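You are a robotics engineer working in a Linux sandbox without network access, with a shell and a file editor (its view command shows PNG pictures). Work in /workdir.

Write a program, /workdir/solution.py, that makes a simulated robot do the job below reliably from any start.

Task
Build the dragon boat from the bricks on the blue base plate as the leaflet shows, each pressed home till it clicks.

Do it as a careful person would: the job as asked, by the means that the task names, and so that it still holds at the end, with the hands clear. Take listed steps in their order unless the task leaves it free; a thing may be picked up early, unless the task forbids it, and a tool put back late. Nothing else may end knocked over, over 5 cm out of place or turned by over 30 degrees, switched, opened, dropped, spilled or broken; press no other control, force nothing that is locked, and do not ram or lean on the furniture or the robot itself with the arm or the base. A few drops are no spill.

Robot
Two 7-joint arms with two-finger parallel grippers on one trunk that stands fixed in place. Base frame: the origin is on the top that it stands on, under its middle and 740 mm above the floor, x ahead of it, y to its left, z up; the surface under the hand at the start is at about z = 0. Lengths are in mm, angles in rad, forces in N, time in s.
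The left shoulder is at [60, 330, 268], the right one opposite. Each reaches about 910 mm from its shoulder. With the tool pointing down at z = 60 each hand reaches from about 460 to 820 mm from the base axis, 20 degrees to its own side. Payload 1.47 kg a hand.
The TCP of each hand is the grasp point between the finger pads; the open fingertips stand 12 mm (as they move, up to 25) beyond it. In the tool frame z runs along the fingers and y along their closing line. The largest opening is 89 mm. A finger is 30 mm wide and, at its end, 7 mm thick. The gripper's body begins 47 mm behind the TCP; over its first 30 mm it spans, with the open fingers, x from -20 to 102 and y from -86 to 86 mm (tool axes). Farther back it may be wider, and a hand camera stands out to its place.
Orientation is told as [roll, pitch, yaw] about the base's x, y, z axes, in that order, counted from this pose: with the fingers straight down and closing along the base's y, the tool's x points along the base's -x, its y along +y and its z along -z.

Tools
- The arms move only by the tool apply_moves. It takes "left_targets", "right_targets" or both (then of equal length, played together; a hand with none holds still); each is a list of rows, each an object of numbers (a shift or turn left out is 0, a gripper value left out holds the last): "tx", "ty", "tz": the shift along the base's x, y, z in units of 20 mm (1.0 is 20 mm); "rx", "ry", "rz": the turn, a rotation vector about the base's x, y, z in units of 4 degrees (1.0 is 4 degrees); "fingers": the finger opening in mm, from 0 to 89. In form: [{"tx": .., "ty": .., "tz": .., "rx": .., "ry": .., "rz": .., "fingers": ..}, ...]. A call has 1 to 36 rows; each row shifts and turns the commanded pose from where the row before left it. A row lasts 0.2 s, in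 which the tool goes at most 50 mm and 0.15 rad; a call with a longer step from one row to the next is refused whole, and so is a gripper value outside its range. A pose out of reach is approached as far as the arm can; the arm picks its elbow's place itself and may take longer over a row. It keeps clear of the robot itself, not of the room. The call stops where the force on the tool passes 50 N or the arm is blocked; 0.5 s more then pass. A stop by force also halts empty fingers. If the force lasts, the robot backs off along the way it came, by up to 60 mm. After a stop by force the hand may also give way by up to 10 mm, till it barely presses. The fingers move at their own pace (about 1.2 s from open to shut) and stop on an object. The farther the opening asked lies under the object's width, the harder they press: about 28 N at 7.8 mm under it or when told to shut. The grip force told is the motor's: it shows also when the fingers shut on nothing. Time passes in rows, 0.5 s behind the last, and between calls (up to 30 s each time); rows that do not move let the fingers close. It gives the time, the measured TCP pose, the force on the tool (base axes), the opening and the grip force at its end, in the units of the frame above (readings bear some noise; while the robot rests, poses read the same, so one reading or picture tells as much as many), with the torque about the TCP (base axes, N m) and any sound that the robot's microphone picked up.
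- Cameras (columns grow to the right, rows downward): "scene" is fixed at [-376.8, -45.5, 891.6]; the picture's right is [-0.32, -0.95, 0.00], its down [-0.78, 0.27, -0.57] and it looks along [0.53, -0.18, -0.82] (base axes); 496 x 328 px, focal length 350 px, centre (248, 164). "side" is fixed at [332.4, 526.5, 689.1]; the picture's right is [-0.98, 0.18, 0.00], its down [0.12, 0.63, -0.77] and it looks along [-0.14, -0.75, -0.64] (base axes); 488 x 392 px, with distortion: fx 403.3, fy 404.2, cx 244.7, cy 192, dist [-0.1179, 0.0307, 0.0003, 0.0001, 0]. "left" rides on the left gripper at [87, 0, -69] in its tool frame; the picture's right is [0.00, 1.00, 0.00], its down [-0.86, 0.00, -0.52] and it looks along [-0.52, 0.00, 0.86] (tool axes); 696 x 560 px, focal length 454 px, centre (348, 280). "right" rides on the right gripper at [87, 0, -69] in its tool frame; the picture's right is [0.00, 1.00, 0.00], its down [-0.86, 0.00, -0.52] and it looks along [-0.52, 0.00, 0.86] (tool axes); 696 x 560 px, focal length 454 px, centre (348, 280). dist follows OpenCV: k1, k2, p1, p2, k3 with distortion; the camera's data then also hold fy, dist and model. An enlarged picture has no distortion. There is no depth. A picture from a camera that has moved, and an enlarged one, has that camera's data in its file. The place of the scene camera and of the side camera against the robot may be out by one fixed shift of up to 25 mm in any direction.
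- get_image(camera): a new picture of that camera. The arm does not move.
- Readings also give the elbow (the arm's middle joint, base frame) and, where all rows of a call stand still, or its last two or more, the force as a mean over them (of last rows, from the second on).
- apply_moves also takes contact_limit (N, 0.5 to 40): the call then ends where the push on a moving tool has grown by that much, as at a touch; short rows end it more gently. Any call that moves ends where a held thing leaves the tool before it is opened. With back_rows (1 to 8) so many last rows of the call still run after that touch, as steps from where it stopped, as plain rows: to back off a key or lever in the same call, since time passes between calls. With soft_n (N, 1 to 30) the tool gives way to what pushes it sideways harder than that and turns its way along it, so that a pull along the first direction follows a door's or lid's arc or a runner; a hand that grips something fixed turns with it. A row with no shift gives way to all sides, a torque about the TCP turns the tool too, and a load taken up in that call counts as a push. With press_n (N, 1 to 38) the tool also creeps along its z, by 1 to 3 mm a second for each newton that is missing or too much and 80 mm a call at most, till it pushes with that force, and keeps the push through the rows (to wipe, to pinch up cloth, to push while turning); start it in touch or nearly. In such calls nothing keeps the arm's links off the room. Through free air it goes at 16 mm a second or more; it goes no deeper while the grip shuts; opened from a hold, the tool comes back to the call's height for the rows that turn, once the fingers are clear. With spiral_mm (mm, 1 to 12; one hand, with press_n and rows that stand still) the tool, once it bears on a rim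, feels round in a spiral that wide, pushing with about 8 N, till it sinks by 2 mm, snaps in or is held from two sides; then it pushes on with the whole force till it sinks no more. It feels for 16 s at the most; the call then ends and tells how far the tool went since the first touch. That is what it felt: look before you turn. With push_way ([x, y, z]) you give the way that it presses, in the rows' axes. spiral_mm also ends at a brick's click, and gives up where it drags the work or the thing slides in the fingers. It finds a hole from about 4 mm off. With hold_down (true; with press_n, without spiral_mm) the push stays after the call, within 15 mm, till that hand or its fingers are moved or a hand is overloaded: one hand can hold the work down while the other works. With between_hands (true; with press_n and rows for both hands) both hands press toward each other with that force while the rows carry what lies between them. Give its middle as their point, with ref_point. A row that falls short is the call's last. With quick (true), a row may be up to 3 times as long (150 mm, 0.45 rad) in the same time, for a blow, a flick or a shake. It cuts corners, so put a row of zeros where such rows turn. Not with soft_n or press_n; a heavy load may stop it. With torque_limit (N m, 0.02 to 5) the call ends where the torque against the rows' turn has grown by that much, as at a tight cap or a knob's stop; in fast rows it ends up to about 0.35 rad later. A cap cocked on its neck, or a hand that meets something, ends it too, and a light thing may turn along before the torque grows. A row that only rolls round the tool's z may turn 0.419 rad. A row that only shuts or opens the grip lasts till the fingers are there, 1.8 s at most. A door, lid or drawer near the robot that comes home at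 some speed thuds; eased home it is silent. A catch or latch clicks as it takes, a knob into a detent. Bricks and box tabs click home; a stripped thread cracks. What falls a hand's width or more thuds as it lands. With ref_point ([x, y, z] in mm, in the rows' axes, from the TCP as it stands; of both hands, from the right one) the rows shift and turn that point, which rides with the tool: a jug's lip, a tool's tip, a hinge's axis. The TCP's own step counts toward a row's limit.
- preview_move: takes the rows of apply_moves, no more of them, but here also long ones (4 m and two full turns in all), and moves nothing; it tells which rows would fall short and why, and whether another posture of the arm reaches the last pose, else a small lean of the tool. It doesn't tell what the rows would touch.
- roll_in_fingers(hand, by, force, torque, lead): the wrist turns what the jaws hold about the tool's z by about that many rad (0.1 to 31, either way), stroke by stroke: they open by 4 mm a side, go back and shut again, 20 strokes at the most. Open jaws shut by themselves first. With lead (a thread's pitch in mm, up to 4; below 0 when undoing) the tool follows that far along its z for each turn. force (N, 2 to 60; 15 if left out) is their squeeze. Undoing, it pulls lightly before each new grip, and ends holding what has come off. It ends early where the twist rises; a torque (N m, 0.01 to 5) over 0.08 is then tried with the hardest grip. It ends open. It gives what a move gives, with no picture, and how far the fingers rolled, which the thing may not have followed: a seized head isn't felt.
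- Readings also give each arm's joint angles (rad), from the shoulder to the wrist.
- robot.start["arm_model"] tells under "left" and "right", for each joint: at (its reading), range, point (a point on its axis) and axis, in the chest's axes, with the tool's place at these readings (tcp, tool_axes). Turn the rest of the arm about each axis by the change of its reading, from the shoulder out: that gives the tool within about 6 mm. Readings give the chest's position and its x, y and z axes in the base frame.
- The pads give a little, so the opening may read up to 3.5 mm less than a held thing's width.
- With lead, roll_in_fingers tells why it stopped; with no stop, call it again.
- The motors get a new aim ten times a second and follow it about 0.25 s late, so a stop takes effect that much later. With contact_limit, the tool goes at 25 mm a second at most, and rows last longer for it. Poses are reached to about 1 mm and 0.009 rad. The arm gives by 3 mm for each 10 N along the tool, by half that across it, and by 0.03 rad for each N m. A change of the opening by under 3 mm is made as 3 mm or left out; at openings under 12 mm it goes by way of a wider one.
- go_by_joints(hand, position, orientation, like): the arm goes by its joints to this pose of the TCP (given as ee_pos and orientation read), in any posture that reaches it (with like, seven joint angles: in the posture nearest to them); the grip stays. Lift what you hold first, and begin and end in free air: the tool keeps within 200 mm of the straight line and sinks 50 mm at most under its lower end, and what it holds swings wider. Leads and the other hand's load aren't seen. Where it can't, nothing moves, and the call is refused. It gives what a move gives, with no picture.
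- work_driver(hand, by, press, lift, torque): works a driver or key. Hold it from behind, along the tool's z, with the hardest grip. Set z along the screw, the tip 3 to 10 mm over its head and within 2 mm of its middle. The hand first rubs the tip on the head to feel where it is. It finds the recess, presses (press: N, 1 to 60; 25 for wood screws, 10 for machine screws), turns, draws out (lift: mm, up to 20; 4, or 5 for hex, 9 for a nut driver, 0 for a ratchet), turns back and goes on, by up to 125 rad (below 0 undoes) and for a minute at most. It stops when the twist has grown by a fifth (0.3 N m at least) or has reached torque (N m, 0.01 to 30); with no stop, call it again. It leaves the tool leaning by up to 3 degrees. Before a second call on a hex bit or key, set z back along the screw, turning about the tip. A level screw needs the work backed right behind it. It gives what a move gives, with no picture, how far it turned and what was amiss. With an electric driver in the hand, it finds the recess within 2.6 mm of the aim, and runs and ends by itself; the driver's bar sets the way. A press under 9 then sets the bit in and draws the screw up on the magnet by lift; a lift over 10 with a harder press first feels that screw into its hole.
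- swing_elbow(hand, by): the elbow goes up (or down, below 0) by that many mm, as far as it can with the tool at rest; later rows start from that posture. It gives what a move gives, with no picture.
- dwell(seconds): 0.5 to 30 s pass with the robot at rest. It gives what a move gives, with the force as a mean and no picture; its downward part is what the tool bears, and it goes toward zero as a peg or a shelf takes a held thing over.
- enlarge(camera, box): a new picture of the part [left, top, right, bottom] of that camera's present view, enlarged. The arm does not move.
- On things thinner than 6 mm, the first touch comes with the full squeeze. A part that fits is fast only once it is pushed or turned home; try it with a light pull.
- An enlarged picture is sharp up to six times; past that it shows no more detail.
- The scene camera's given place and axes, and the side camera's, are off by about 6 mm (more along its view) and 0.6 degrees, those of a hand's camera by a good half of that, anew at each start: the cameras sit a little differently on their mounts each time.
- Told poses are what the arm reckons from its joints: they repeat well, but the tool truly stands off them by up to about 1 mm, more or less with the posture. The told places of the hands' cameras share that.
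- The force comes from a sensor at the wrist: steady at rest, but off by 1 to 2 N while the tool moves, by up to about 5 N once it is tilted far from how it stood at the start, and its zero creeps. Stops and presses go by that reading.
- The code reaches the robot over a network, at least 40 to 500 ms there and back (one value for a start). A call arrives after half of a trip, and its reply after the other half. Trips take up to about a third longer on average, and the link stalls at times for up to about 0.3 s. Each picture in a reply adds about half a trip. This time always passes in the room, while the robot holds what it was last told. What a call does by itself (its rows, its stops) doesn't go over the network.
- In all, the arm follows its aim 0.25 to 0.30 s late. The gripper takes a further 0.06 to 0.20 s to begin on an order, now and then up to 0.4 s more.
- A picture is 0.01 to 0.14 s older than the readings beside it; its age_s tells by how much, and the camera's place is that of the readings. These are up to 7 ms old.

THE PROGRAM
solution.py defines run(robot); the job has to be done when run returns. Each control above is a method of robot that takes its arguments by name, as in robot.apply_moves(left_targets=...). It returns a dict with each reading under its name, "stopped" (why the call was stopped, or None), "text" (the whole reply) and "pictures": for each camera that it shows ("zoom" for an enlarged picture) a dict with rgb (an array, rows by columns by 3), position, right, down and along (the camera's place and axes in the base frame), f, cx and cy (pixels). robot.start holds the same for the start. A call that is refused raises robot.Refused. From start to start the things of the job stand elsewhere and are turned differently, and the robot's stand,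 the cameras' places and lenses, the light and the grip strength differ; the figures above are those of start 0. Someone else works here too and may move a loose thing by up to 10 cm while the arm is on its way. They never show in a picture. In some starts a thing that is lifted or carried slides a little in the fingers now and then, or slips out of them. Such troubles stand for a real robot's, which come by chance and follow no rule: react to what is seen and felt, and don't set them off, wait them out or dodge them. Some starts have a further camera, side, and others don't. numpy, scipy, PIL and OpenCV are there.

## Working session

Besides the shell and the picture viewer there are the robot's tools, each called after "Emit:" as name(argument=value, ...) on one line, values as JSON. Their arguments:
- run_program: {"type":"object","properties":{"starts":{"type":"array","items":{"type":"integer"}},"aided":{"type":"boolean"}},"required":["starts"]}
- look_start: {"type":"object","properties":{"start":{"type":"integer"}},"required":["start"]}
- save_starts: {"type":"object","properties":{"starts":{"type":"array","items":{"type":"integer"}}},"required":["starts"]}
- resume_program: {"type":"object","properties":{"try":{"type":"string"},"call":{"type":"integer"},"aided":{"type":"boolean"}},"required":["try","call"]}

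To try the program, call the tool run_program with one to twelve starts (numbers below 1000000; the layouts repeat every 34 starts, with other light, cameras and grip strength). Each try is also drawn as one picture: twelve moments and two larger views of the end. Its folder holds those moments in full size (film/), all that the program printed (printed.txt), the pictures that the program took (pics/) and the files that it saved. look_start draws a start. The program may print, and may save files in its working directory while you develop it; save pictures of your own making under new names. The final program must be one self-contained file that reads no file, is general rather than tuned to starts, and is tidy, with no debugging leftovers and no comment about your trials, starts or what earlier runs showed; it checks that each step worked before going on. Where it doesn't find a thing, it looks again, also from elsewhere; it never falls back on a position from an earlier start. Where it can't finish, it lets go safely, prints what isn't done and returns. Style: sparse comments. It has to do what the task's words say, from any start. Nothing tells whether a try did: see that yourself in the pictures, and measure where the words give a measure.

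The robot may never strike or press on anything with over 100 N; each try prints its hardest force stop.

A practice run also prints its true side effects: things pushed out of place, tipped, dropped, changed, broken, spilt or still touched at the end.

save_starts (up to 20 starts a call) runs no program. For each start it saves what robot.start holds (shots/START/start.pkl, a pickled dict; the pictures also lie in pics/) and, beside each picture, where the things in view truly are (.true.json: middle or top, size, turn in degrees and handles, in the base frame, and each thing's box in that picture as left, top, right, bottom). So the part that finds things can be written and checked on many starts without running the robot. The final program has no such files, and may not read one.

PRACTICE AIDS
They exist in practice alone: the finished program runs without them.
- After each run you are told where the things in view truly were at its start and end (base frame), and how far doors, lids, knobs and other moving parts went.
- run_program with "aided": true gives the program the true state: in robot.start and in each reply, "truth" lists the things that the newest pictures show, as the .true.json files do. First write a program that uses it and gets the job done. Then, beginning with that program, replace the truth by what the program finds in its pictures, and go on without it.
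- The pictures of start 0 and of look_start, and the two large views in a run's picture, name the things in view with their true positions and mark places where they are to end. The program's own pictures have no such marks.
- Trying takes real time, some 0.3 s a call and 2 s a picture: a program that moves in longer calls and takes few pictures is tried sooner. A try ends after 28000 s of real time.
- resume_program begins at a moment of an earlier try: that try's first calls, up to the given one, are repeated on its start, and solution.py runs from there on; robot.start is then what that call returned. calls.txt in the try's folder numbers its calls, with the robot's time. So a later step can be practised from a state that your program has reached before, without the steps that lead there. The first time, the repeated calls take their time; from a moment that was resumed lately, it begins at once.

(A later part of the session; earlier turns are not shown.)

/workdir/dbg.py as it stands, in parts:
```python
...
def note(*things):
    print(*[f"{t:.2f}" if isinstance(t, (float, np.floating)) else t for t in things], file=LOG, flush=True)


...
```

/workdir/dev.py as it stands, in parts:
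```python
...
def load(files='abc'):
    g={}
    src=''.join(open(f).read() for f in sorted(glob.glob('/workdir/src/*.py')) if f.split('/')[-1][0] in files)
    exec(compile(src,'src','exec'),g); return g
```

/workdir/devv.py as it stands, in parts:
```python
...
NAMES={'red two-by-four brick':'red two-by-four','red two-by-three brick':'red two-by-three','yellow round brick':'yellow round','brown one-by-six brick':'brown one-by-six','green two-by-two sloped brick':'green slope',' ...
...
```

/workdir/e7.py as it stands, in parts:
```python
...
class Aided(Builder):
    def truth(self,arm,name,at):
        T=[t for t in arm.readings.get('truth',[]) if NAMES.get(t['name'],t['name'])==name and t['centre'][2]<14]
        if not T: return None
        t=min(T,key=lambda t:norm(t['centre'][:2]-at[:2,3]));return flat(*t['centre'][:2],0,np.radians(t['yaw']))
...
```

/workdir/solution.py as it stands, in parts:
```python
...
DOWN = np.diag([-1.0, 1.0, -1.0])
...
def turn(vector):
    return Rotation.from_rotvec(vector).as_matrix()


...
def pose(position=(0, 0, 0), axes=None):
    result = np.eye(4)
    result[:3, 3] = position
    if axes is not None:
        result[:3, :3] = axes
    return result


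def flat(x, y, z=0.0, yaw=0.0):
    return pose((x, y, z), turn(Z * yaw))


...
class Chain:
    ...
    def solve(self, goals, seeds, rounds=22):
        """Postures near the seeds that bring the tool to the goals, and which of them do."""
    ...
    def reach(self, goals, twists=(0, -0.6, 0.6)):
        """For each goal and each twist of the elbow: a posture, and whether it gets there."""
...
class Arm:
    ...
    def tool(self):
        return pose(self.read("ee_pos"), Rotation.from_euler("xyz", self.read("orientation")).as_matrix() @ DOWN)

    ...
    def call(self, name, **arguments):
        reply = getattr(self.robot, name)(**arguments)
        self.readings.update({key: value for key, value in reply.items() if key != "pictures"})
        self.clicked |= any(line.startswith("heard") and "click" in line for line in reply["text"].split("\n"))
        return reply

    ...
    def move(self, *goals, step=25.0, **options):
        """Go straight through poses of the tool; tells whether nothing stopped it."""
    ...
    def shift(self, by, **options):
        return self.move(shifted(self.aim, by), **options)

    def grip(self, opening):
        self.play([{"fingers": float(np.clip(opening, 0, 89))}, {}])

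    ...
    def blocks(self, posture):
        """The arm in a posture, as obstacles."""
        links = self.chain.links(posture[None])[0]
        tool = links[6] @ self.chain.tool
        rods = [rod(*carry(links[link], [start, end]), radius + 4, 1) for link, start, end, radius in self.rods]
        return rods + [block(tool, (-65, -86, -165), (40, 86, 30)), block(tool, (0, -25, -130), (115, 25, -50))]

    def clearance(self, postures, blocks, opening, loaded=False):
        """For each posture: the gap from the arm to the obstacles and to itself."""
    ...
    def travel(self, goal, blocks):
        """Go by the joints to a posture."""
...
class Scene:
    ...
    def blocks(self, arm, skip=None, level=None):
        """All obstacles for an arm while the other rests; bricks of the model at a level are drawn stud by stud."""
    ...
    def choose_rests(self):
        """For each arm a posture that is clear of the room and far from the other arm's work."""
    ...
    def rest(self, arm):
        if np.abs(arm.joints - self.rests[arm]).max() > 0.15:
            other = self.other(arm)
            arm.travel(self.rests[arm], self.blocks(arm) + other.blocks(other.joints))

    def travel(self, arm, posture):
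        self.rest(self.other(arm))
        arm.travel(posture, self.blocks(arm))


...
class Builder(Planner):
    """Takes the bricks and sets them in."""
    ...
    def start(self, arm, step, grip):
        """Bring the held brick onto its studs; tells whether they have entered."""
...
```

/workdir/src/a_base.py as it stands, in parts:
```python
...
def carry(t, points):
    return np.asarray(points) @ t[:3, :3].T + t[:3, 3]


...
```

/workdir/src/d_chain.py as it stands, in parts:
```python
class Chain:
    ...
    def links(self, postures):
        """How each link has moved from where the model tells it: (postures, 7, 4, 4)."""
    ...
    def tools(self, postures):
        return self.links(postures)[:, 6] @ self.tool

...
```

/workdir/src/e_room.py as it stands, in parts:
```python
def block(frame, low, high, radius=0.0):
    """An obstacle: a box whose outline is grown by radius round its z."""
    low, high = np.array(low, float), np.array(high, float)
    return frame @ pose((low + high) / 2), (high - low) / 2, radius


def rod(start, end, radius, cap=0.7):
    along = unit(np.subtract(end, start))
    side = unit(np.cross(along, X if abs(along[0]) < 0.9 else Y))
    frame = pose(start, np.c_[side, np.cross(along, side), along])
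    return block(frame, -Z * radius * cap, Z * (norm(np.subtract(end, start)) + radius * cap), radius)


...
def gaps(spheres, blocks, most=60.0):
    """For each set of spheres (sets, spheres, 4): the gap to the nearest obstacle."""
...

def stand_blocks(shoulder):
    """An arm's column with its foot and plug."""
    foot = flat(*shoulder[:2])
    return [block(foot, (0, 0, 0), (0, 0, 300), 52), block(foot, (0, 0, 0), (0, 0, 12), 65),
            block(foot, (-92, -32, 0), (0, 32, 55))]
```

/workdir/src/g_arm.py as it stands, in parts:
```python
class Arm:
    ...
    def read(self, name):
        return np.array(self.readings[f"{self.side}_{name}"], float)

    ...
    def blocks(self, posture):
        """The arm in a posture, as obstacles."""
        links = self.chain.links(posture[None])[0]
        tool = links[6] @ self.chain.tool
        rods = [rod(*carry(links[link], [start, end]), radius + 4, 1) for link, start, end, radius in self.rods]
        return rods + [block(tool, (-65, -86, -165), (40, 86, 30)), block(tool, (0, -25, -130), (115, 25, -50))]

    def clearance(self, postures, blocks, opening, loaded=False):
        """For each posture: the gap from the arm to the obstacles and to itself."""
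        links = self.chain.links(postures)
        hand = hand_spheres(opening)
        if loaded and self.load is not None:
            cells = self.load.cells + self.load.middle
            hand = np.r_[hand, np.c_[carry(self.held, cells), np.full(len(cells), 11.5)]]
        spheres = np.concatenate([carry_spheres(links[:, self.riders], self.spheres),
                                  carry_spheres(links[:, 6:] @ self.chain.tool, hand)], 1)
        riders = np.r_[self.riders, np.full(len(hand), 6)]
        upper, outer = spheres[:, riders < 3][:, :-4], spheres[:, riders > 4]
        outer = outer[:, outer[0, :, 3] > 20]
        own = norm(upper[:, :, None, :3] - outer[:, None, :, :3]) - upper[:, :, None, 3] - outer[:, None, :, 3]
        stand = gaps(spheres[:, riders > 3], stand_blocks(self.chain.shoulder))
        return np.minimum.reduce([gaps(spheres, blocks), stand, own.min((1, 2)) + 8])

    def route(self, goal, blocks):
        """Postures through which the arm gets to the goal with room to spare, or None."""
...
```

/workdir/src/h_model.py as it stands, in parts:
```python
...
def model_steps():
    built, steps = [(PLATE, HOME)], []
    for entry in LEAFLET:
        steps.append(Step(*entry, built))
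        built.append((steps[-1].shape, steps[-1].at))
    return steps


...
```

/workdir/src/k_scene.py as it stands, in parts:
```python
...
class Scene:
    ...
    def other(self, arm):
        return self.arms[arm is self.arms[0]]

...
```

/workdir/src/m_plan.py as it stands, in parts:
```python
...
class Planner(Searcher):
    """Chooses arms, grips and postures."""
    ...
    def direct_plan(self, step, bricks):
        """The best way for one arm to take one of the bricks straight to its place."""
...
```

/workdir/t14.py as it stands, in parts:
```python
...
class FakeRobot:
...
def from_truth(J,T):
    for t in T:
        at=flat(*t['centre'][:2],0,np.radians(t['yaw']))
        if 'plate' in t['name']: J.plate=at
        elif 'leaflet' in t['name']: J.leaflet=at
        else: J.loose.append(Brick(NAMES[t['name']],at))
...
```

```bash
cd /workdir && cat src/h_model.py src/k_scene.py src/l_search.py src/m_plan.py
```

```text
# The leaflet's bricks in order: name, column and row of the middle, level, quarter turns.
LEAFLET = [
    ("red two-by-four", 3.5, 2.5, 0, 0), ("red two-by-four", 7.5, 2.5, 0, 0),
    ("red two-by-three", 1, 2.5, 1, 0), ("red two-by-three", 9, 2.5, 1, 0),
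    ("yellow round", 5.5, 2.5, 1, 0),
    ("brown one-by-six", 3, 2.5, 1, 1), ("brown one-by-six", 7, 2.5, 1, 1),
    ("green slope", 0.5, 2.5, 2, 0),
    ("green two-by-two", 9.5, 2.5, 2, 0),
    ("green two-by-three", 10, 2.5, 3, 0),
    ("orange slope", 8.5, 2.5, 4, 2),
    ("white round", 10, 2, 4, 0), ("white round", 10, 3, 4, 0),
]
LEANS = ((0,), (-0.2, 0.2), (-0.4, 0.4), (-0.6, 0.6), (-0.85, 0.85))
TIP_HALF = 16.0


class Grip:
    """A way to hold or press a brick: the tool's pose in the brick's frame, and what speaks against it."""

    def __init__(self, point, heading, lean, width, cost=0.0, by_stud=False):
        self.width, self.lean, self.by_stud, self.cost = width, lean, by_stud, cost + 6 * abs(lean)
        tips = np.add(point, Z * (TIP_HALF - 4) * np.sin(abs(lean)))
        self.tool = flat(*tips, heading) @ pose(axes=turn(Y * lean) @ DOWN) @ pose(-Z * tip_reach(width))


class Step:
    """One brick of the model: its place on the plate, and the studs that take it."""

    def __init__(self, name, column, row, level, quarters, built):
        self.name, self.shape = name, SHAPES[name]
        self.at = flat((column - 5.5) * PITCH, (row - 2.5) * PITCH, PLATE_TALL + level * TALL, quarters * np.pi / 2)
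        back = inverse(self.at)
        studs = np.concatenate([carry(back @ at, shape.studs) for shape, at in built]) - Z * STUD_TALL
        self.support = studs[(np.abs(studs) < np.r_[self.shape.half, 1]).all(1)]
        self.bearing = self.support.mean(0)
        beside = [carry(back @ at, shape.cells) for shape, at in built] + [np.zeros((0, 3))]
        offsets = (self.shape.cells[:, None] - np.concatenate(beside)).reshape(-1, 3)
        offsets = offsets[np.abs(norm(offsets) - PITCH) < 1]
        self.crowded, self.away = len(offsets) > 0, np.sign(offsets.sum(0).round())

    def grips(self, leans):
        """Ways to hold the brick while it is set down."""
        found = body_grips(self.shape, self.bearing, leans, 50, 7.0)
        if len(self.shape.cells) == 1 and 0 in leans:
            for heading in np.arange(8) * np.pi / 4:
                point = 11 * np.array([np.cos(heading), np.sin(heading), 0]) + Z * TALL
                found.append(Grip(point, heading, 0, 2 * STUD_R, 3.0, by_stud=True))
        return found

    def presses(self, leans):
        """Ways to press on the brick's studs with shut fingers."""
        return [Grip(self.bearing + Z * (TALL + STUD_TALL) + turn(Z * heading) @ X * offset, heading, lean, 0.0, abs(offset) / 9)
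                for heading in np.arange(8) * np.pi / 4 for offset in (0, -9, 9) for lean in leans]


def body_grips(shape, middle, leans, widest, height):
    """Ways to hold a brick by two sides, near a point of it, with the fingertips at a height."""
    found = []
    for quarter in range(4):
        across = quarter % 2
        length, width = shape.half[across], 2 * shape.half[1 - across]
        if width > widest or (across and shape.form == "slope"):
            continue
        along = turn(Z * quarter * np.pi / 2) @ X
        for offset in (0, -9.5, 9.5, -35, 35):
            place = middle @ along + offset
            if abs(place) < length + 2 and (abs(offset) < 10 or length > 40):
                cost = abs(offset) / 12 + 0.5 * (offset < -10) + 0.02 * (width - 16) - 0.01 * length
                found += [Grip(place * along + Z * height, quarter * np.pi / 2, lean, width, cost) for lean in leans]
    return found


def model_steps():
    built, steps = [(PLATE, HOME)], []
    for entry in LEAFLET:
        steps.append(Step(*entry, built))
        built.append((steps[-1].shape, steps[-1].at))
    return steps


def variants(shape, at):
    """The poses that a brick can't be told apart in."""
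    count = 12 if len(shape.cells) == 1 else shape.symmetry
    return [at @ flat(0, 0, 0, k * 2 * np.pi / count) for k in range(count)]


def leaflet_blocks(leaflet, shoulders):
    """The leaflet on its stand, the wall behind it and the ends of the table."""
    along = carry(inverse(leaflet), shoulders)[:, 0]
    page = leaflet @ PAGE
    return [block(page, (-214, -4, -8), (214, PAGE_SIZE[1] + 4, 5)), block(leaflet, (-214, -20, 0), (214, 100, 150)),
            block(leaflet, (-1500, 105, 0), (1500, 600, 900)),
            block(leaflet, (-1500, -1500, 0), (min(-650, along.min() - 150), 600, 900)),
            block(leaflet, (max(760, along.max() + 250), -1500, 0), (1500, 600, 400))]


PAGE_SIZE = (420.0, 297.0)
PAGE = pose((0, -96.5, 2), turn(X * np.radians(62)))


class Brick:
    def __init__(self, name, at):
        self.name, self.shape, self.at = name, SHAPES[name], at


class Scene:
    """What is known of the table, and how the arms get about on it."""

    def __init__(self, robot):
        readings = dict(robot.start)
        self.arms = [Arm(robot, side, readings) for side in ("left", "right")]
        self.leaflet = self.plate = None
        self.built, self.loose, self.rests = [(PLATE, HOME)], [], {}

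    def other(self, arm):
        return self.arms[arm is self.arms[0]]

    def fixtures(self, arm):
        blocks = MAST + stand_blocks(self.other(arm).chain.shoulder)
        if self.leaflet is not None:
            blocks = blocks + leaflet_blocks(self.leaflet, [each.chain.shoulder for each in self.arms])
        return blocks

    def blocks(self, arm, skip=None, level=None):
        """All obstacles for an arm while the other rests; bricks of the model at a level are drawn stud by stud."""
        other = self.other(arm)
        blocks = self.fixtures(arm) + other.blocks(self.rests.get(other, other.joints))
        for brick in self.loose:
            blocks += part_blocks(brick.shape, brick.at) if brick is not skip else []
        for shape, at in self.built if self.plate is not None else []:
            blocks += part_blocks(shape, self.plate @ at, level is not None and abs(at[2, 3] - level) < 1)
        return blocks

    def choose_rests(self):
        """For each arm a posture that is clear of the room and far from the other arm's work."""
        for arm in self.arms:
            foot, other = arm.chain.shoulder * [1, 1, 0], self.other(arm).chain.shoulder
            tools = np.array([flat(*(foot + radius * way + Z * z), np.arctan2(*-way[1::-1])) @ pose(axes=DOWN)
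                              for way in circle(24) for radius, z in ((300, 330), (360, 420))])
            postures, good = arm.chain.reach(tools, (0,))
            postures, tools = postures[good], tools[good[:, 0]]
            room = arm.clearance(postures, self.fixtures(arm), 89)
            work = np.array([other, (other + self.leaflet[:3, 3]) / 2, self.leaflet[:3, 3]])
            apart = norm((tools[:, None, :3, 3] - work)[..., :2]).min(1)
            self.rests[arm] = postures[(apart.clip(0, 600) + 20 * room.clip(None, 35) - 40 * abs(postures[:, 0])).argmax()]

    def rest(self, arm):
        if np.abs(arm.joints - self.rests[arm]).max() > 0.15:
            other = self.other(arm)
            arm.travel(self.rests[arm], self.blocks(arm) + other.blocks(other.joints))

    def travel(self, arm, posture):
        self.rest(self.other(arm))
        arm.travel(posture, self.blocks(arm))


def settle(view, parts, frame, others=(), radius=2.5, slack=(5, 5, 5, 0.01, 0.01, 0.05), near=None):
    """Fit a frame that is known to a few millimetres: the frame, and the share of edges that agree."""
    shifts = grid(span(radius, 0.5), span(radius, 0.5), span(min(radius, 2), 1))
    frame, _ = sweep(view, parts, frame, moves_of(shifts), others, near)
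    return refine(view, parts, frame, slack, others, near, reaches=(1.2, 1.0, 0.8, 0.6, 0.5, 0.5))[:2]


class Searcher(Scene):
    def check_brick(self, arm, brick):
        view = arm.look(carry(brick.at, brick.shape.middle + 1.25 * (brick.shape.outline - brick.shape.middle)))
        at, agreement = settle(view, [(brick.shape, HOME)], brick.at, radius=3.5, slack=(9, 9, 1, 0.002, 0.002, 0.1))
        note("brick", vec(inverse(brick.at) @ at), agreement)
        brick.at = flat(*at[:3, 3], yaw_of(at))
        return True

    def check_model(self, arm):
        view = arm.look()
        others = []
        if arm.load is not None:
            others = [(arm.load, view.tool @ arm.held)]
        at, agreement = settle(view, self.built, self.plate, others, radius=5)
        note("model", vec(inverse(self.plate) @ at), agreement)
        self.plate = flat(*at[:3, 3], yaw_of(at))
        return True


PICK_BACK, PLACE_BACK = 70.0, 75.0


def gape(grip):
    """The opening with which the fingers come down round a brick."""
    return grip.width + (4 if grip.by_stud else 15)


class Plan:
    def __init__(self, cost=np.inf, arm=None, brick=None, grip=None, at=None, posture=None):
        self.cost, self.arm, self.brick, self.grip, self.at, self.posture = cost, arm, brick, grip, at, posture


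def cheapest(plans):
    return min(plans, key=lambda plan: plan.cost, default=Plan())


class Planner(Searcher):
    """Chooses arms, grips and postures."""

    def weigh(self, arm, plans, blocks, back, opening):
        """Add to each plan the cost of getting the hand there; keep those that can be done."""
        for width in {opening(plan.grip) for plan in plans}:
            group = [plan for plan in plans if opening(plan.grip) == width]
            tools = np.array([plan.at @ plan.grip.tool for plan in group])
            for plan, cost, posture in zip(group, *arm.approaches(tools, blocks, width, back)):
                plan.cost, plan.posture = plan.cost + cost, posture
        return [plan for plan in plans if np.isfinite(plan.cost)]

    def placings(self, arm, step, grips, at=None):
        at = shifted(self.plate @ step.at if at is None else at, Z * 2)
        plans = [Plan(grip.cost, arm, None, grip, at) for grip in grips]
        return self.weigh(arm, plans, self.blocks(arm, level=step.at[2, 3]), PLACE_BACK, lambda grip: grip.width + 2)

    def pickings(self, arm, brick, offers, poses=None):
        """Ways to take a brick by the grips of the offered plans."""
        plans = [Plan(offer.cost, arm, brick, offer.grip, at)
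                 for at in poses or variants(brick.shape, brick.at) for offer in offers]
        return self.weigh(arm, plans, self.blocks(arm, skip=brick), PICK_BACK, gape)

    def direct_plan(self, step, bricks):
        """The best way for one arm to take one of the bricks straight to its place."""
        best = Plan()
        for leans in LEANS[:4]:
            if best.cost < 6 * abs(leans[0]) + 2.5:
                break
            for arm in self.arms:
                offers = sorted(self.placings(arm, step, step.grips(leans)), key=lambda plan: plan.cost)
                offers = [offer for offer in offers[:8] if offer.cost < best.cost]
                best = cheapest([best] + [plan for brick in bricks for plan in self.pickings(arm, brick, offers)])
        return best

    def free_spots(self, brick):
        """Places on the table with room round them."""
        spots = carry(self.leaflet, grid(span(480, 40), np.arange(-560, -170, 40.0), [0]))
        blocks = self.blocks(self.arms[0], skip=brick) + stand_blocks(self.arms[0].chain.shoulder)
        need = norm(brick.shape.half) + 32
        room = gaps(np.c_[spots + Z * 15, np.zeros(len(spots))][:, None], blocks, 150)
        return spots[room > need], room[room > need] - need

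    def relay_plan(self, step, bricks):
        """The best way to move one of the bricks to where it can be taken to its place: a picking and a setting down."""
        offers = []
        for leans in LEANS[:4]:
            if cheapest(offers).cost > 6 * abs(leans[0]) + 1:
                offers += [offer for arm in self.arms for offer in self.placings(arm, step, step.grips(leans))]
        if not offers:
            return Plan(), None
        placer = cheapest(offers).arm
        offers = sorted((offer for offer in offers if offer.arm is placer), key=lambda plan: plan.cost)[:2]
        takes = []
        for leans in LEANS:
            if cheapest(takes).cost > 6 * abs(leans[0]) + 1:
                loose = [Plan(grip.cost, grip=grip) for grip in body_grips(step.shape, 0 * Z, leans, 66, 4.0)]
                takes += [plan for arm in self.arms for brick in bricks for plan in self.pickings(arm, brick, loose)]
        for take in sorted(takes, key=lambda plan: plan.cost)[:4]:
            spots, room = self.free_spots(take.brick)
            reaches = [norm(spots[:, :2] - arm.chain.shoulder[:2]) for arm in (take.arm, placer)]
            awkward = sum(((reach - 430) / 200) ** 2 for reach in reaches) + np.exp(-room / 20)
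            poses = [flat(*spot, yaw) for spot in spots[np.argsort(awkward)[:10]] for yaw in np.arange(12) * np.pi / 6]
            downs = self.pickings(take.arm, take.brick, [take], poses)
            for down in sorted(downs, key=lambda plan: plan.cost)[:12]:
                again = cheapest(self.pickings(placer, take.brick, offers, variants(step.shape, down.at)))
                if again.cost < offers[0].cost + 2.5:
                    return Plan(down.cost + again.cost, take.arm, take.brick, take.grip, take.at, take.posture), down
        return Plan(), None
```

```bash
cd /workdir && cat src/n_build.py dbg.py e7.py devv.py ov.py t14.py
```

```text
STARTED = 3.9


class Builder(Planner):
    """Takes the bricks and sets them in."""

    def take(self, plan):
        """Pick a brick up; tells whether it is in the fingers."""
        arm, brick, grip = plan.arm, plan.brick, plan.grip
        self.travel(arm, plan.posture)
        arm.grip(gape(grip))
        variant, before = inverse(brick.at) @ plan.at, brick.at
        if not self.check_brick(arm, brick):
            return False
        if len(brick.shape.cells) == 1:
            brick.at = flat(*brick.at[:3, 3], yaw_of(before))
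        at = brick.at @ variant
        tool = at @ grip.tool
        arm.move(tool @ pose(-Z * PICK_BACK), tool @ pose(-Z * 32))
        if grip.by_stud:
            arm.move(shifted(tool, Z * 2.5), step=10, contact_limit=8)
            arm.grip(11.5)
            arm.move(shifted(tool, -Z * 3), step=0.7, contact_limit=3)
            note("stud touch", vec(inverse(tool) @ arm.tool), arm.read("ft_force"))
        elif not arm.move(tool, step=8, contact_limit=6):
            arm.move(arm.aim @ pose(-Z * PICK_BACK))
            return False
        arm.grip(0)
        note("grip", arm.opening, arm.read("gripper_force"))
        if not -4 < arm.opening - grip.width < 1.5:
            arm.grip(gape(grip))
            arm.move(tool @ pose(-Z * PICK_BACK))
            return False
        held = inverse(arm.tool) @ at
        arm.load, arm.held = brick.shape, shifted(held, -Y * held[1, 3])
        arm.move(shifted(tool, Z * 6), shifted(tool, Z * 6) @ pose(-Z * PICK_BACK))
        self.loose.remove(brick)
        self.measure_load(arm, arm.look(self.load_points(arm)), grip)
        return True

    def load_points(self, arm):
        return carry(arm.tool @ arm.held, arm.load.middle + (arm.load.outline - arm.load.middle) * 1.2)

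    def measure_load(self, arm, view, grip):
        slack = (5, 5, 5, 0.02, 0.02, 0.03) if len(arm.load.cells) > 1 else (2, 2, 0.1, 0.002, 0.002, 1e-4)
        at, agreement = settle(view, [(arm.load, HOME)], view.tool @ arm.held, radius=1.5, slack=slack)
        note("load", vec(inverse(view.tool @ arm.held) @ at), agreement, arm.opening)
        arm.held = inverse(view.tool) @ at
        return at

    def measure(self, arm, step, grip):
        """Look closely at the held brick and its place; gives the brick's pose against its place."""
        seat = self.plate @ step.at
        view = arm.look(np.r_[self.load_points(arm), carry(seat, step.bearing + grid([-42, 42], [-42, 42], [0]))])
        at = self.measure_load(arm, view, grip)
        plate, agreement = settle(view, self.built, self.plate, [(arm.load, at)], near=(seat[:3, 3], 110))
        self.plate = plate
        error = inverse(plate @ step.at) @ at
        note("  error", vec(error), "bearing", carry(error, step.bearing) - step.bearing, agreement)
        keep(view, arm, self, step)
        return error

    def over(self, arm, step, offset):
        """The tool's pose with the held brick at an offset from its place."""
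        return self.plate @ step.at @ pose(offset) @ inverse(arm.held)

    def align(self, arm, step, offset):
        """The arm takes steps of a millimetre: go to the nearest, and lean a little for the rest."""
        goal = self.plate @ step.at @ pose(offset)
        wanted = goal @ inverse(arm.held)
        arm.move(wanted, step=8)
        place, lean = arm.tool[:3, 3], np.zeros(3)
        misses = []
        for _ in range(4):
            miss = (carry(goal, step.bearing) - carry(arm.tool @ arm.held, step.bearing)) * [1, 1, 0]
            misses.append(round(float(norm(miss)), 2))
            if norm(miss) < 0.2 or len(misses) == 4:
                break
            lean += 0.8 * np.cross(miss, Z) / (place[2] - goal[2, 3])
            lean *= min(1, 0.024 / norm(lean))
            arm.move(pose(place, turn(lean) @ wanted[:3, :3]))
        arm.move(pose(place, arm.aim[:3, :3]))
        note("align", misses, miss @ goal[:3, :3])

    def lower(self, arm, by):
        """Go down a little; gives the force that this met."""
        before = arm.read("ft_force")[2]
        arm.shift(-Z * by, step=1.5)
        return arm.read("ft_force")[2] - before

    def start(self, arm, step, grip):
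        """Bring the held brick onto its studs; tells whether they have entered."""
        self.measure(arm, step, grip)
        arm.clicked, inside, drift = False, not step.crowded, np.zeros(3)
        for attempt in range(12):
            if not inside:
                self.align(arm, step, step.away * 1.2 + Z * 20.7)
                force = self.lower(arm, 3.6)
                note("enter", force)
                inside = force < 2
                if not inside:
                    self.measure(arm, step, grip)
                    arm.shift(Z * 3.6)
                    continue
            if attempt == 0 or arm.tool[2, 3] > self.over(arm, step, Z * 10)[2, 3]:
                arm.move(self.over(arm, step, step.away * 0.9 + Z * 6.5), step=4)
                self.measure(arm, step, grip)
            self.align(arm, step, step.away * 0.1 - drift + Z * 5.5)
            if step.crowded and norm(self.measure(arm, step, grip)[:2, 3]) > 0.45:
                self.align(arm, step, step.away * 0.1 - drift + Z * 5.5)
            hover = arm.tool @ arm.held
            force = self.lower(arm, 3.4)
            moved = inverse(hover) @ arm.tool @ arm.held
            drift = (0.7 * (carry(moved, step.bearing) - step.bearing)).clip(-0.5, 0.5) * [1, 1, 0]
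            note("touch", force, arm.clicked, "drift", drift / 0.7)
            error = self.measure(arm, step, grip)
            if carry(error, step.support)[:, 2].min() < STARTED or arm.clicked:
                note("STARTED at", attempt)
                return True
            arm.shift(Z * 3.4)
        return False

    def place(self, arm, step, grip):
        plan = cheapest(self.placings(arm, step, [grip]))
        self.travel(arm, plan.posture)
        self.check_model(arm)
        arm.move(self.over(arm, step, Z * 27))
        started = self.start(arm, step, grip)
        lever = norm(carry(arm.held, step.bearing)[:2])
        if started and lever < 20:
            for force in (12, 18, 24):
                arm.press(force)
                note("press", force, arm.read("ft_force"), arm.clicked, vec(inverse(self.over(arm, step, 0 * Z)) @ arm.tool))
                if arm.clicked:
                    break
        elif started:
            arm.shift(-Z * 1.2)
            note("more", arm.read("ft_force"))
        self.measure(arm, step, grip)
        arm.grip(grip.width + 6)
        arm.load = None
        arm.move(arm.aim @ pose(-Z * 30))
        if not arm.clicked:
            self.press_home(step)
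        else:
            arm.move(arm.aim @ pose(-Z * 40))
        self.built.append((step.shape, step.at))

    def press_home(self, step):
        for leans in LEANS[:3]:
            plan = cheapest(plan for arm in self.arms for plan in self.placings(arm, step, step.presses(leans)))
            if plan.arm:
                break
        arm = plan.arm
        self.built.append((step.shape, shifted(step.at, Z * 3.5)))
        self.travel(arm, plan.posture)
        arm.grip(0)
        self.check_model(arm)
        self.built.pop()
        tool = self.plate @ step.at @ plan.grip.tool
        arm.move(tool @ pose(-Z * PLACE_BACK), tool @ pose(-Z * 15), shifted(tool, Z * 6))
        for force in (12, 20, 28, 38):
            arm.press(force)
            note("finger press", force, arm.read("ft_force"), arm.clicked, vec(inverse(tool) @ arm.tool))
            if arm.clicked:
                break
        arm.move(tool @ pose(-Z * PLACE_BACK))

    def set_down(self, arm, down):
        self.travel(arm, down.posture)
        tool = down.at @ inverse(arm.held)
        arm.move(tool @ pose(-Z * 20), shifted(tool, Z * 4))
        arm.move(shifted(tool, -Z * 3), step=1, contact_limit=3)
        at = arm.tool @ arm.held
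        arm.grip(gape(down.grip))
        arm.load = None
        arm.move(arm.aim @ pose(-Z * PICK_BACK))
        self.loose.append(Brick(down.brick.name, flat(*at[:2, 3], 0, yaw_of(at))))

    def do_step(self, step):
        for _ in range(4):
            bricks = [brick for brick in self.loose if brick.name == step.name]
            plan = self.direct_plan(step, bricks)
            if plan.cost > 8:
                relay, down = self.relay_plan(step, bricks)
                if relay.cost + 2 < plan.cost:
                    note("RELAY", relay.arm.side, relay.grip.lean)
                    if self.take(relay):
                        self.set_down(relay.arm, down)
                    continue
            note("STEP", step.name, plan.arm.side, plan.cost, "lean", plan.grip.lean, vec(plan.grip.tool), plan.grip.by_stud)
            if self.take(plan):
                return self.place(plan.arm, step, plan.grip)


np.set_printoptions(precision=2, suppress=True, linewidth=200)
LOG = open("log.txt", "w")
KEPT = [0]


def vec(t):
    return np.r_[t[:3, 3], np.degrees(turn_of(t))]


def note(*things):
    print(*[f"{t:.2f}" if isinstance(t, (float, np.floating)) else t for t in things], file=LOG, flush=True)


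def keep(v, arm, job, step=None):
    import pickle
    KEPT[0] += 1
    pickle.dump(dict(rgb=cv2.imencode(".png", v.rgb)[1], f=v.f, centre=v.centre, camera=v.camera, tool=v.tool, opening=v.opening,
                     P=job.plate, held=arm.held, n=len(job.built) - 1), open(f"v{KEPT[0]:03d}.pkl", "wb"))
    note("   kept", KEPT[0])
NAMES={'red two-by-four brick':'red two-by-four','red two-by-three brick':'red two-by-three','yellow round brick':'yellow round','brown one-by-six brick':'brown one-by-six','green two-by-two sloped brick':'green slope','green two-by-two brick':'green two-by-two','green two-by-three brick':'green two-by-three','orange two-by-two sloped brick':'orange slope','white round brick':'white round'}
class Aided(Builder):
    def truth(self,arm,name,at):
        T=[t for t in arm.readings.get('truth',[]) if NAMES.get(t['name'],t['name'])==name and t['centre'][2]<14]
        if not T: return None
        t=min(T,key=lambda t:norm(t['centre'][:2]-at[:2,3]));return flat(*t['centre'][:2],0,np.radians(t['yaw']))
    def check_brick(self,arm,brick):
        arm.look();t=self.truth(arm,brick.name,brick.at)
        if t is None: arm.call('get_image',camera='scene');t=self.truth(arm,brick.name,brick.at)
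        if norm(t[:2,3]-brick.at[:2,3])>5: note('MOVED',t[:2,3]-brick.at[:2,3]);brick.at=t;return False
        return super().check_brick(arm,brick)
def run(robot):
    J=Aided(robot)
    for t in robot.start['truth']:
        at=flat(*t['centre'][:2],0,np.radians(t['yaw']))
        if 'plate' in t['name']: J.plate=at
        elif 'leaflet' in t['name']: J.leaflet=at
        elif t['name'] in NAMES and not any(norm(b.at[:3,3]-at[:3,3])<5 for b in J.loose): J.loose.append(Brick(NAMES[t['name']],at))
    J.choose_rests()
    for a in J.arms: a.shift(Z*80)
    for a in J.arms: J.rest(a);note('cal',a.calibrate(),vec(inverse(a.told_mount)@a.mount))
    for step in model_steps(): J.do_step(step)
    for a in J.arms: J.rest(a)
import dev,pickle,time,sys
globals().update(dev.load('abcdefghijklmnop'))
np.set_printoptions(precision=2,suppress=True,linewidth=200)
MOUNT0=pose([87,0,-69],np.array([[0,1,0],[-0.8556,0,-0.5176],[-0.5176,0,0.8556]]).T)
def camof(p):
    return pose(p['position'],Rotation.from_matrix(np.c_[p['right'],p['down'],p['along']]).as_matrix())
def toolof(last,h): return pose(last[h+'_ee_pos'],Rotation.from_euler('xyz',last[h+'_orientation']).as_matrix()@DOWN)
def mk(d):
    return View(d['pic'],camof(d['pic']),toolof(d['last'],d['hand']),d['last'][d['hand']+'_opening'])
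NAMES={'red two-by-four brick':'red two-by-four','red two-by-three brick':'red two-by-three','yellow round brick':'yellow round','brown one-by-six brick':'brown one-by-six','green two-by-two sloped brick':'green slope','green two-by-two brick':'green two-by-two','green two-by-three brick':'green two-by-three','orange two-by-two sloped brick':'orange slope','white round brick':'white round'}
def draw(v,sets,box=None,k=3):
    im=cv2.resize(v.rgb[...,::-1],None,fx=k,fy=k,interpolation=cv2.INTER_CUBIC)
    for e,c in zip(sets,[(0,255,0),(0,255,255),(255,0,255),(255,255,0)]*5):
        for u in (v.project(e[:,0] if e.ndim==3 else e)+.5)*k-.5:
            if abs(u).max()<1e4: cv2.circle(im,(int(round(u[0]*16)),int(round(u[1]*16))),16,c,-1,cv2.LINE_AA,4)
    if box: im=im[box[1]*k:box[3]*k,box[0]*k:box[2]*k]
    return im
def ld(f):
    d=pickle.load(open(f,'rb'))
    return View(dict(rgb=d['rgb'],f=d['f'],cx=d['centre'][0]+.5,cy=d['centre'][1]+.5),d['camera'],d['tool'],d['opening']),d
import pickle,json,glob,os,numpy as np,cv2
def truth(s):
    th={}
    out=[]
    for f in glob.glob(f'shots/{s}/pics/*.true.json'):
        for t in json.load(open(f))['things']:
            k=(t['name'],tuple(t['centre']))
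            th[k]=t
    return list(th.values())
if __name__=='__main__':
  for s in range(40):
    if not os.path.exists(f'shots/{s}/start.pkl'): continue
    st=pickle.load(open(f'shots/{s}/start.pkl','rb'))
    T=truth(s)
    p=[t for t in T if 'plate' in t['name']]
    l=[t for t in T if 'leaflet' in t['name']]
    b=[t for t in T if 'brick' in t['name']]
    o=[t['name'] for t in T if t not in p+l+b]
    c=np.array([t['centre'] for t in b])
    print(s,list(st['pictures']),'plate',[(t['centre'],t['yaw'],t['size']) for t in p],'leaf',[(t['centre'],t['yaw'],t['size']) for t in l],len(b),c.min(0),c.max(0),o)
    print('    ',st['left_ee_pos'],st['right_ee_pos'],st['chest position'],st['pictures']['scene']['position'],st['pictures']['scene']['rgb'].shape,st['pictures']['left']['rgb'].shape,st['pictures']['left']['f'], st['arm_model']['left']['point'][0])
from devv import *
import ov
class FakeRobot:
    def __init__(s,st): s.start=st
def from_truth(J,T):
    for t in T:
        at=flat(*t['centre'][:2],0,np.radians(t['yaw']))
        if 'plate' in t['name']: J.plate=at
        elif 'leaflet' in t['name']: J.leaflet=at
        else: J.loose.append(Brick(NAMES[t['name']],at))
if __name__=='__main__':
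  for s in map(int,sys.argv[1:]):
    st=pickle.load(open(f'shots/{s}/start.pkl','rb'));J=Planner(FakeRobot(st));from_truth(J,ov.truth(s));J.choose_rests();t0=time.time();out=[]
    for step in model_steps():
        bricks=[b for b in J.loose if b.name==step.name]
        if not bricks: out.append('none');J.built.append((step.shape,step.at));continue
        p=J.direct_plan(step,bricks);txt=''
        if p.cost>8:
            r,down=J.relay_plan(step,bricks);txt=f'({p.cost:.0f})'
            if r.cost+2<p.cost: r.brick.at=down.at;txt+=f'{r.arm.side[0]}{r.grip.lean or ""}>';p=J.direct_plan(step,bricks)
        out.append(txt+(f'{p.arm.side[0].upper()}{p.cost:.0f}'+(f'/{p.grip.lean}' if p.grip.lean else '')+'s'*p.grip.by_stud if p.arm else 'FAIL'))
        J.loose.remove(p.brick or bricks[0]);J.built.append((step.shape,step.at))
    print(s,' '.join(out),f'{time.time()-t0:.0f}s',flush=True)
```

View /workdir/start0/pics/000_scene.png

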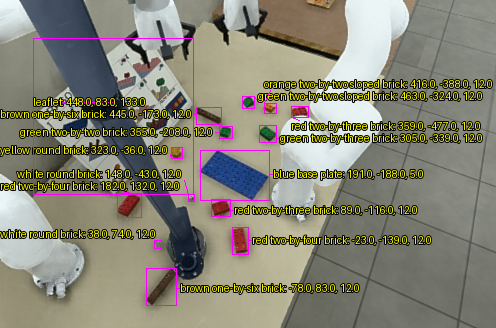

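```bash
cd /workdir && cat e8.py && ls runs | tail -20 && cat runs/017*/log.txt | head -60
```

```text
exec_names=None
def run(robot):
    J=Builder(robot);L,R=J.arms
    t=[t for t in robot.start['truth'] if 'leaflet' in t['name']][0];J.leaflet=flat(*t['centre'][:2],0,np.radians(t['yaw']))
    J.choose_rests()
    for a in J.arms: a.shift(Z*80)
    for a in J.arms: J.rest(a)
    note(L.tool[:3,3],R.tool[:3,3]);R.grip(45)
    B=J.blocks(R);once=[]
    def probe(name,start,way,yaw,lean=0):
        T=lambda d: flat(*(np.array(start)+d*np.array(way)),yaw)@pose(axes=turn(Y*lean)@DOWN)
        q,ok=R.chain.reach(T(0)[None],(0,.5));q=q[ok][0]
        try: R.travel(q,B)
        except Trouble as e: note(name,e);return
        ds=np.arange(1,37)*5.;Q=[];qq=R.joints
        for d in ds: qq=R.chain.solve(T(d)[None],qq[None])[0][0];Q.append(qq)
        C=R.clearance(np.array(Q),B,45)
        r=robot.preview_move(right_targets=[dict(zip(('tx','ty','tz'),(np.array(way)*5/20).tolist()))]*36)
        note(name,'clear',C[::3].round());note('   ',r['text'][:420].replace('\n',' | '))
        if not once: once.append(1);note(list(r))
        for i in range(0,36,2):
            if C[i]>55: continue
            if C[i]<0: break
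            t=T(ds[i])
            try: R.call('go_by_joints',hand='right',position=t[:3,3].tolist(),orientation=Rotation.from_matrix(t[:3,:3]@DOWN).as_euler('xyz').tolist(),like=Q[i].tolist());R.aim=t
            except robot.Refused as e: note('   refused row',i+1,C[i],e);break
            if abs(R.joints-Q[i]).max()>.15: note('   other posture',i+1,C[i],R.joints-Q[i]);break
        else: note('   all ok')
        note('   last',i+1,C[i]);R.move(T(0))
    probe('column',[300,250,110],[-.9,.4,0],np.pi)
    probe('column side',[300,250,110],[-.9,.4,0],np.pi/2)
    probe('mast front',[270,0,70],[-1,0,0],np.pi)
    probe('mast front side',[270,0,70],[-1,0,0],np.pi/2)
    probe('mast right',[90,-120,70],[-.4,.3,0],2.3)
    probe('own',[330,-330,70],[-1,0,0],np.pi,.6)
    probe('own2',[330,-330,70],[-1,0,0],np.pi,-.6)
007_start16
007_start22
007_start3
007_start30
007_start45
007_start7
008_start6
009_start6
010_start1
010_start27
010_start35
010_start6
011_start6
012_start6
013_start1
014_start1
015_start1
016_start1
016_start19
017_start1
[174.4 606.6 329.6] [ 337.  -445.2  330. ]
column clear [ 60.  60.  60.  60.  60.  49.  36.  24.  11.  -2. -16. -29.]
    right hand would fall short: row 15, 16, 17, 18, 19, 20, 21, 22, 23, 24, 25, 26, 27, 28, 29, 30, 31, 32, 33, 34, 35, 36 (row 15: the arm would meet the other arm; short by 4.0 mm and 0.0 rad; no clear posture reaches the last pose from here)
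['stopped', 'text', 'right hand would fall short', 'truth', 'pictures']
   refused row 15 53.42 it found no way there; nothing moved
   last 15 53.42
column side clear [ 60.  60.  60.  60.  60.  48.  35.  22.  10.  -4. -19. -34.]
    right hand would fall short: row 15, 16, 17, 18, 19, 20, 21, 22, 23, 24, 25, 26, 27, 28, 29, 30, 31, 32, 33, 34, 35, 36 (row 15: the arm would meet the other arm; short by 5.0 mm and 0.0 rad; no clear posture reaches the last pose from here)
   refused row 15 52.43 it found no way there; nothing moved
   last 15 52.43
mast front clear [60. 60. 60. 60. 60. 60. 52. 42. 34. 27. 17.  6.]
    every row is in reach
   all ok
   last 35 1.02
mast front side clear [ 60.  60.  60.  60.  56.  41.  26.  11.  -4. -17. -25. -33.]
    every row is in reach
   last 25 -4.27
mast right clear [ 38.  41.  37.  32.  24.  17.  10.   3.  -4.  -9. -13. -17.]
    every row is in reach
   last 25 -3.89
```

```bash
cd /workdir && cat > e8.py <<'EOF'
def run(robot):
    J=Builder(robot);L,R=J.arms
    t=[t for t in robot.start['truth'] if 'leaflet' in t['name']][0];J.leaflet=flat(*t['centre'][:2],0,np.radians(t['yaw']))
    J.choose_rests()
    for a in J.arms: a.shift(Z*80)
    for a in J.arms: J.rest(a)
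    note(L.tool[:3,3],R.tool[:3,3]);R.grip(45)
    B=J.blocks(R)
    def probe(name,start,way,yaw,lean=0,tw=(0,.5,-.5)):
        T=lambda d: flat(*(np.array(start)+d*np.array(way)),yaw)@pose(axes=turn(Y*lean)@DOWN)
        q,ok=R.chain.reach(T(0)[None],tw)
        if not ok.any(): note(name,'no ik');return
        q=q[ok][0]
        try: R.travel(q,B)
        except Trouble as e: note(name,e);return
        ds=np.arange(1,37)*7.;Q=[];G=[];qq=R.joints
        for d in ds:
            a,g=R.chain.solve(T(d)[None],qq[None]);qq=a[0];Q.append(qq);G.append(g[0])
        C=R.clearance(np.array(Q),B,45)
        r=robot.preview_move(right_targets=[dict(zip(('tx','ty','tz'),(np.array(way)*7/20).tolist()))]*36)
        note(name,'clear',C[::2].round(),'ik until',np.argmin(G+[False]));note('   ',r['right hand would fall short'] if 'right hand would fall short' in r else r['text'])
        for i in range(0,36,1):
            if C[i]>58: continue
            if C[i]<2 or not G[i]: note('   end of mine',i+1,C[i],G[i]);break
            t=T(ds[i])
            try: R.call('go_by_joints',hand='right',position=t[:3,3].tolist(),orientation=Rotation.from_matrix(t[:3,:3]@DOWN).as_euler('xyz').tolist(),like=Q[i].tolist());R.aim=t
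            except robot.Refused as e: note('   refused row',i+1,C[i],e);break
            if abs(R.joints-Q[i]).max()>.15: note('   other posture',i+1,C[i],R.joints-Q[i]);break
        else: note('   all ok')
        note('   last',i+1,C[i],R.tool[:3,3]);R.move(T(0))
    probe('own0',[400,-330,70],[-1,0,0],np.pi,0)
    probe('own0 side',[400,-330,70],[-1,0,0],np.pi/2,0)
    probe('own0 back',[400,-330,70],[-1,0,0],0,0)
    probe('own -.4',[400,-330,70],[-1,0,0],np.pi,-.4)
    probe('own -.6',[400,-330,70],[-1,0,0],np.pi,-.6)
    probe('own +.4 back',[400,-330,70],[-1,0,0],0,.4)
    probe('own +.4',[400,-330,70],[-1,0,0],np.pi,.4)
EOF
cat src/*.py dbg.py e8.py > solution.py
```

```text
(no output)
```

Emit:
run_program(starts=[1], aided=true)

```text
start 1: the program ran to its end; ended at 68 s after 43 calls; force stops 0; side effects: none; picture: runs/018_start1/film.png
truly, at the start (base frame, mm): blue base plate middle [303.0, 55.0, 5.0], turned -90.0 degrees; red two-by-four brick middle [282.0, 280.0, 12.0], turned 103.0 degrees; red two-by-four brick middle [335.0, 424.0, 12.0], turned 73.0 degrees; red two-by-three brick middle [297.0, -148.0, 12.0], turned 86.0 degrees; red two-by-three brick middle [336.0, 529.0, 12.0], turned -140.0 degrees; yellow round brick middle [329.0, 190.0, 12.0], turned 140.0 degrees; brown one-by-six brick middle [206.0, 106.0, 12.0], turned -118.0 degrees; brown one-by-six brick middle [162.0, 202.0, 12.0], turned 1.0 degrees; green two-by-two sloped brick middle [110.0, -127.0, 12.0], turned 155.0 degrees; green two-by-two brick middle [483.0, -159.0, 12.0], turned -93.0 degrees; green two-by-three brick middle [190.0, -19.0, 12.0], turned 118.0 degrees; orange two-by-two sloped brick middle [208.0, -190.0,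 12.0], turned 33.0 degrees; white round brick middle [277.0, 500.0, 12.0], turned -123.0 degrees; white round brick middle [355.0, 341.0, 12.0], turned 36.0 degrees; leaflet middle [571.0, 144.0, 133.0], turned -89.0 degrees
truly, at the end (base frame, mm): blue base plate middle [303.0, 55.0, 5.0], turned -90.0 degrees; red two-by-four brick middle [282.0, 280.0, 12.0], turned 103.0 degrees; red two-by-four brick middle [335.0, 424.0, 12.0], turned 73.0 degrees; red two-by-three brick middle [297.0, -148.0, 12.0], turned 86.0 degrees; red two-by-three brick middle [336.0, 529.0, 12.0], turned -140.0 degrees; yellow round brick middle [329.0, 190.0, 12.0], turned 140.0 degrees; brown one-by-six brick middle [206.0, 106.0, 12.0], turned -118.0 degrees; brown one-by-six brick middle [162.0, 202.0, 12.0], turned 1.0 degrees; green two-by-two sloped brick middle [110.0, -127.0, 12.0], turned 155.0 degrees; green two-by-two brick middle [483.0, -159.0, 12.0], turned -93.0 degrees; green two-by-three brick middle [190.0, -19.0, 12.0], turned 118.0 degrees; orange two-by-two sloped brick middle [208.0, -190.0, 12.0], turned 33.0 degrees; white round brick middle [277.0, 500.0, 12.0], turned -123.0 degrees; white round brick middle [355.0, 341.0, 12.0], turned 36.0 degrees
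```

```bash
cd /workdir && cat runs/018*/log.txt | sed -E 's/row [0-9]+(, [0-9]+)+/rows../'
```

```text
[174.9 606.9 329.7] [ 337.1 -445.2  330. ]
own0 clear [ 60.  60.  60.  60.  60.  60.  60.  51.  38.  34.  35.  39.  48.  49.  -9. -18. -33. -46.] ik until 17
    rows.. (row 27: joint 2, 4 at its end (1 is at the shoulder); short by 8.0 mm and 0.0 rad; no clear posture reaches the last pose from here)
   end of mine 18 33.34 False
   last 18 33.34 [ 280.9 -329.3   69.7]
own0 side clear [ 60.  60.  60.  60.  60.  60.  60.  52.  38.  34.  36.  40.  47.  54.  13.  -1. -30. -48.] ik until 17
    rows.. (row 27: joint 2, 4 at its end (1 is at the shoulder); short by 8.0 mm and 0.0 rad; no clear posture reaches the last pose from here)
   end of mine 18 33.87 False
   last 18 33.87 [ 280.9 -329.6   69.4]
own0 back no ik
own -.4 clear [60. 60. 60. 60. 60. 60. 60. 60. 60. 60. 60. 60. 60. 60. 58. 46. 34. 34.] ik until 32
    rows.. (row 35: the arm would meet the robot's body; short by 7.0 mm and 0.0 rad; no clear posture reaches the last pose from here)
   end of mine 33 34.28 False
   last 33 34.28 [ 176.3 -329.7   69.9]
own -.6 clear [60. 60. 60. 60. 60. 60. 60. 60. 60. 60. 60. 60. 60. 60. 60. 50. 36. 23.] ik until 36
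    rows.. (row 34: the arm would meet the robot's body; short by 4.0 mm and 0.0 rad; no clear posture reaches the last pose from here)
   refused row 34 29.45 it found no way there; nothing moved
   last 34 29.45 [ 169.4 -329.8   69.6]
own +.4 back no ik
own +.4 clear [ 51.  38.  33.  34.  37.  35.  -5.  41.  27.  13.  -1. -15. -23. -28. -25. -34. -40. -51.] ik until 3
    rows.. (row 12: joint 4 at its end (1 is at the shoulder); short by 7.0 mm and 0.0 rad; no clear posture reaches the last pose from here)
   end of mine 4 33.50 False
   last 4 33.50 [ 379.5 -329.5   69.7]
```

```bash
cd /workdir
python - <<'EOF'
import re
s=open('src/e_room.py').read()
s=s.replace('''def stand_blocks(shoulder):
    """An arm's column with its foot and plug."""
    foot = flat(*shoulder[:2])
    return [block(foot, (0, 0, 0), (0, 0, 300), 52), block(foot, (0, 0, 0), (0, 0, 12), 65),
''','''OWN_MARGIN, OTHER_MARGIN = 30.0, 55.0


def stand_blocks(shoulder, margin=0.0):
    """An arm's column with its foot and plug."""
    foot = flat(*shoulder[:2])
    return [block(foot, (0, 0, 0), (0, 0, 300 + margin), 52 + margin), block(foot, (0, 0, 0), (0, 0, 12), 65),
''')
open('src/e_room.py','w').write(s)
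s=open('src/g_arm.py').read()
s=s.replace('''        rods = [rod(*carry(links[link], [start, end]), radius + 4, 1) for link, start, end, radius in self.rods]
        return rods + [block(tool, (-65, -86, -165), (40, 86, 30)), block(tool, (0, -25, -130), (115, 25, -50))]
''','''        rods = [rod(*carry(links[link], ends), radius + OTHER_MARGIN, 0.8) for link, *ends, radius in self.rods]
        return rods + [block(tool, (-40, -60, -165), (90, 60, 30 + OTHER_MARGIN), 25 + OTHER_MARGIN)]
''')
s=s.replace('''        stand = gaps(spheres[:, riders > 3], stand_blocks(self.chain.shoulder))
''','''        stand = gaps(spheres[:, riders > 5], stand_blocks(self.chain.shoulder, OWN_MARGIN))
        stand = np.minimum(stand, gaps(spheres[:, riders > 3], stand_blocks(self.chain.shoulder)))
''')
open('src/g_arm.py','w').write(s)
s=open('src/k_scene.py').read()
s=s.replace("stand_blocks(self.other(arm).chain.shoulder)","stand_blocks(self.other(arm).chain.shoulder, OTHER_MARGIN)")
open('src/k_scene.py','w').write(s)
s=open('t14.py').read()
s=s.replace("else: J.loose","elif t['name'] in NAMES: J.loose")
open('t14.py','w').write(s)
EOF
cat > t15.py <<'EOF'
from t14 import *
s=19
st=pickle.load(open(f'shots/{s}/start.pkl','rb'));J=Planner(FakeRobot(st));from_truth(J,ov.truth(s));J.choose_rests()
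for a in J.arms: print(J.rests[a],a.chain.tools(J.rests[a][None])[0][:3,3]);a.readings[a.side+'_joint angles']=J.rests[a]
print(a.chain.low,a.chain.high)
print(J.leaflet[:3,3],J.plate[:3,3])
for step in model_steps()[:5]:
    p=J.direct_plan(step,[b for b in J.loose if b.name==step.name]);t0=time.time()
    r=p.arm.route(p.posture,J.blocks(p.arm))
    print(step.name,p.arm.side,p.cost,p.at[:3,3],p.posture,p.arm.clearance(p.posture[None],J.blocks(p.arm),89),r and len(r),time.time()-t0)
    J.loose.remove(p.brick);J.built.append((step.shape,step.at))
EOF
python t15.py
```

```text
[-0.65 -0.35  0.    1.84  0.    1.65  0.  ] [345.36 548.97 419.98]
[ 2.75 -0.35 -0.    1.84 -0.    1.65  0.  ] [-272.55 -192.42  419.98]
[-3.05 -2.02 -3.05 -0.05 -3.05 -1.66 -3.05] [3.05 2.06 3.05 3.16 3.05 3.11 3.05]
[596.  -4.   0.] [443. 137.   0.]
red two-by-four left 1.631242379933855 [731. 375.   0.] [-0.07  0.84  0.    1.17 -0.    1.13  0.37] [60.] 1 0.008835554122924805
red two-by-four left 1.6379486896822568 [718. 511.   0.] [-0.27  0.89  0.    1.08  0.    1.17 -1.21] [60.] 1 0.009025096893310547
red two-by-three left 1.5567286792218842 [281.  11.   0.] [ 0.97 -0.01  0.    2.46 -0.    0.7  -0.1 ] [60.] 1 0.0100860595703125
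red two-by-three left 3.260648042072779 [266. 360.   0.] [-0.17 -0.46 -0.    2.84  0.02  0.96  0.08] [60.] 1 0.009536981582641602
yellow round left 1.6312425197431735 [  98. -135.    0.] [ 1.49  0.17 -0.    2.23  0.    0.74  2.01] [29.94] 1 0.011801958084106445
```

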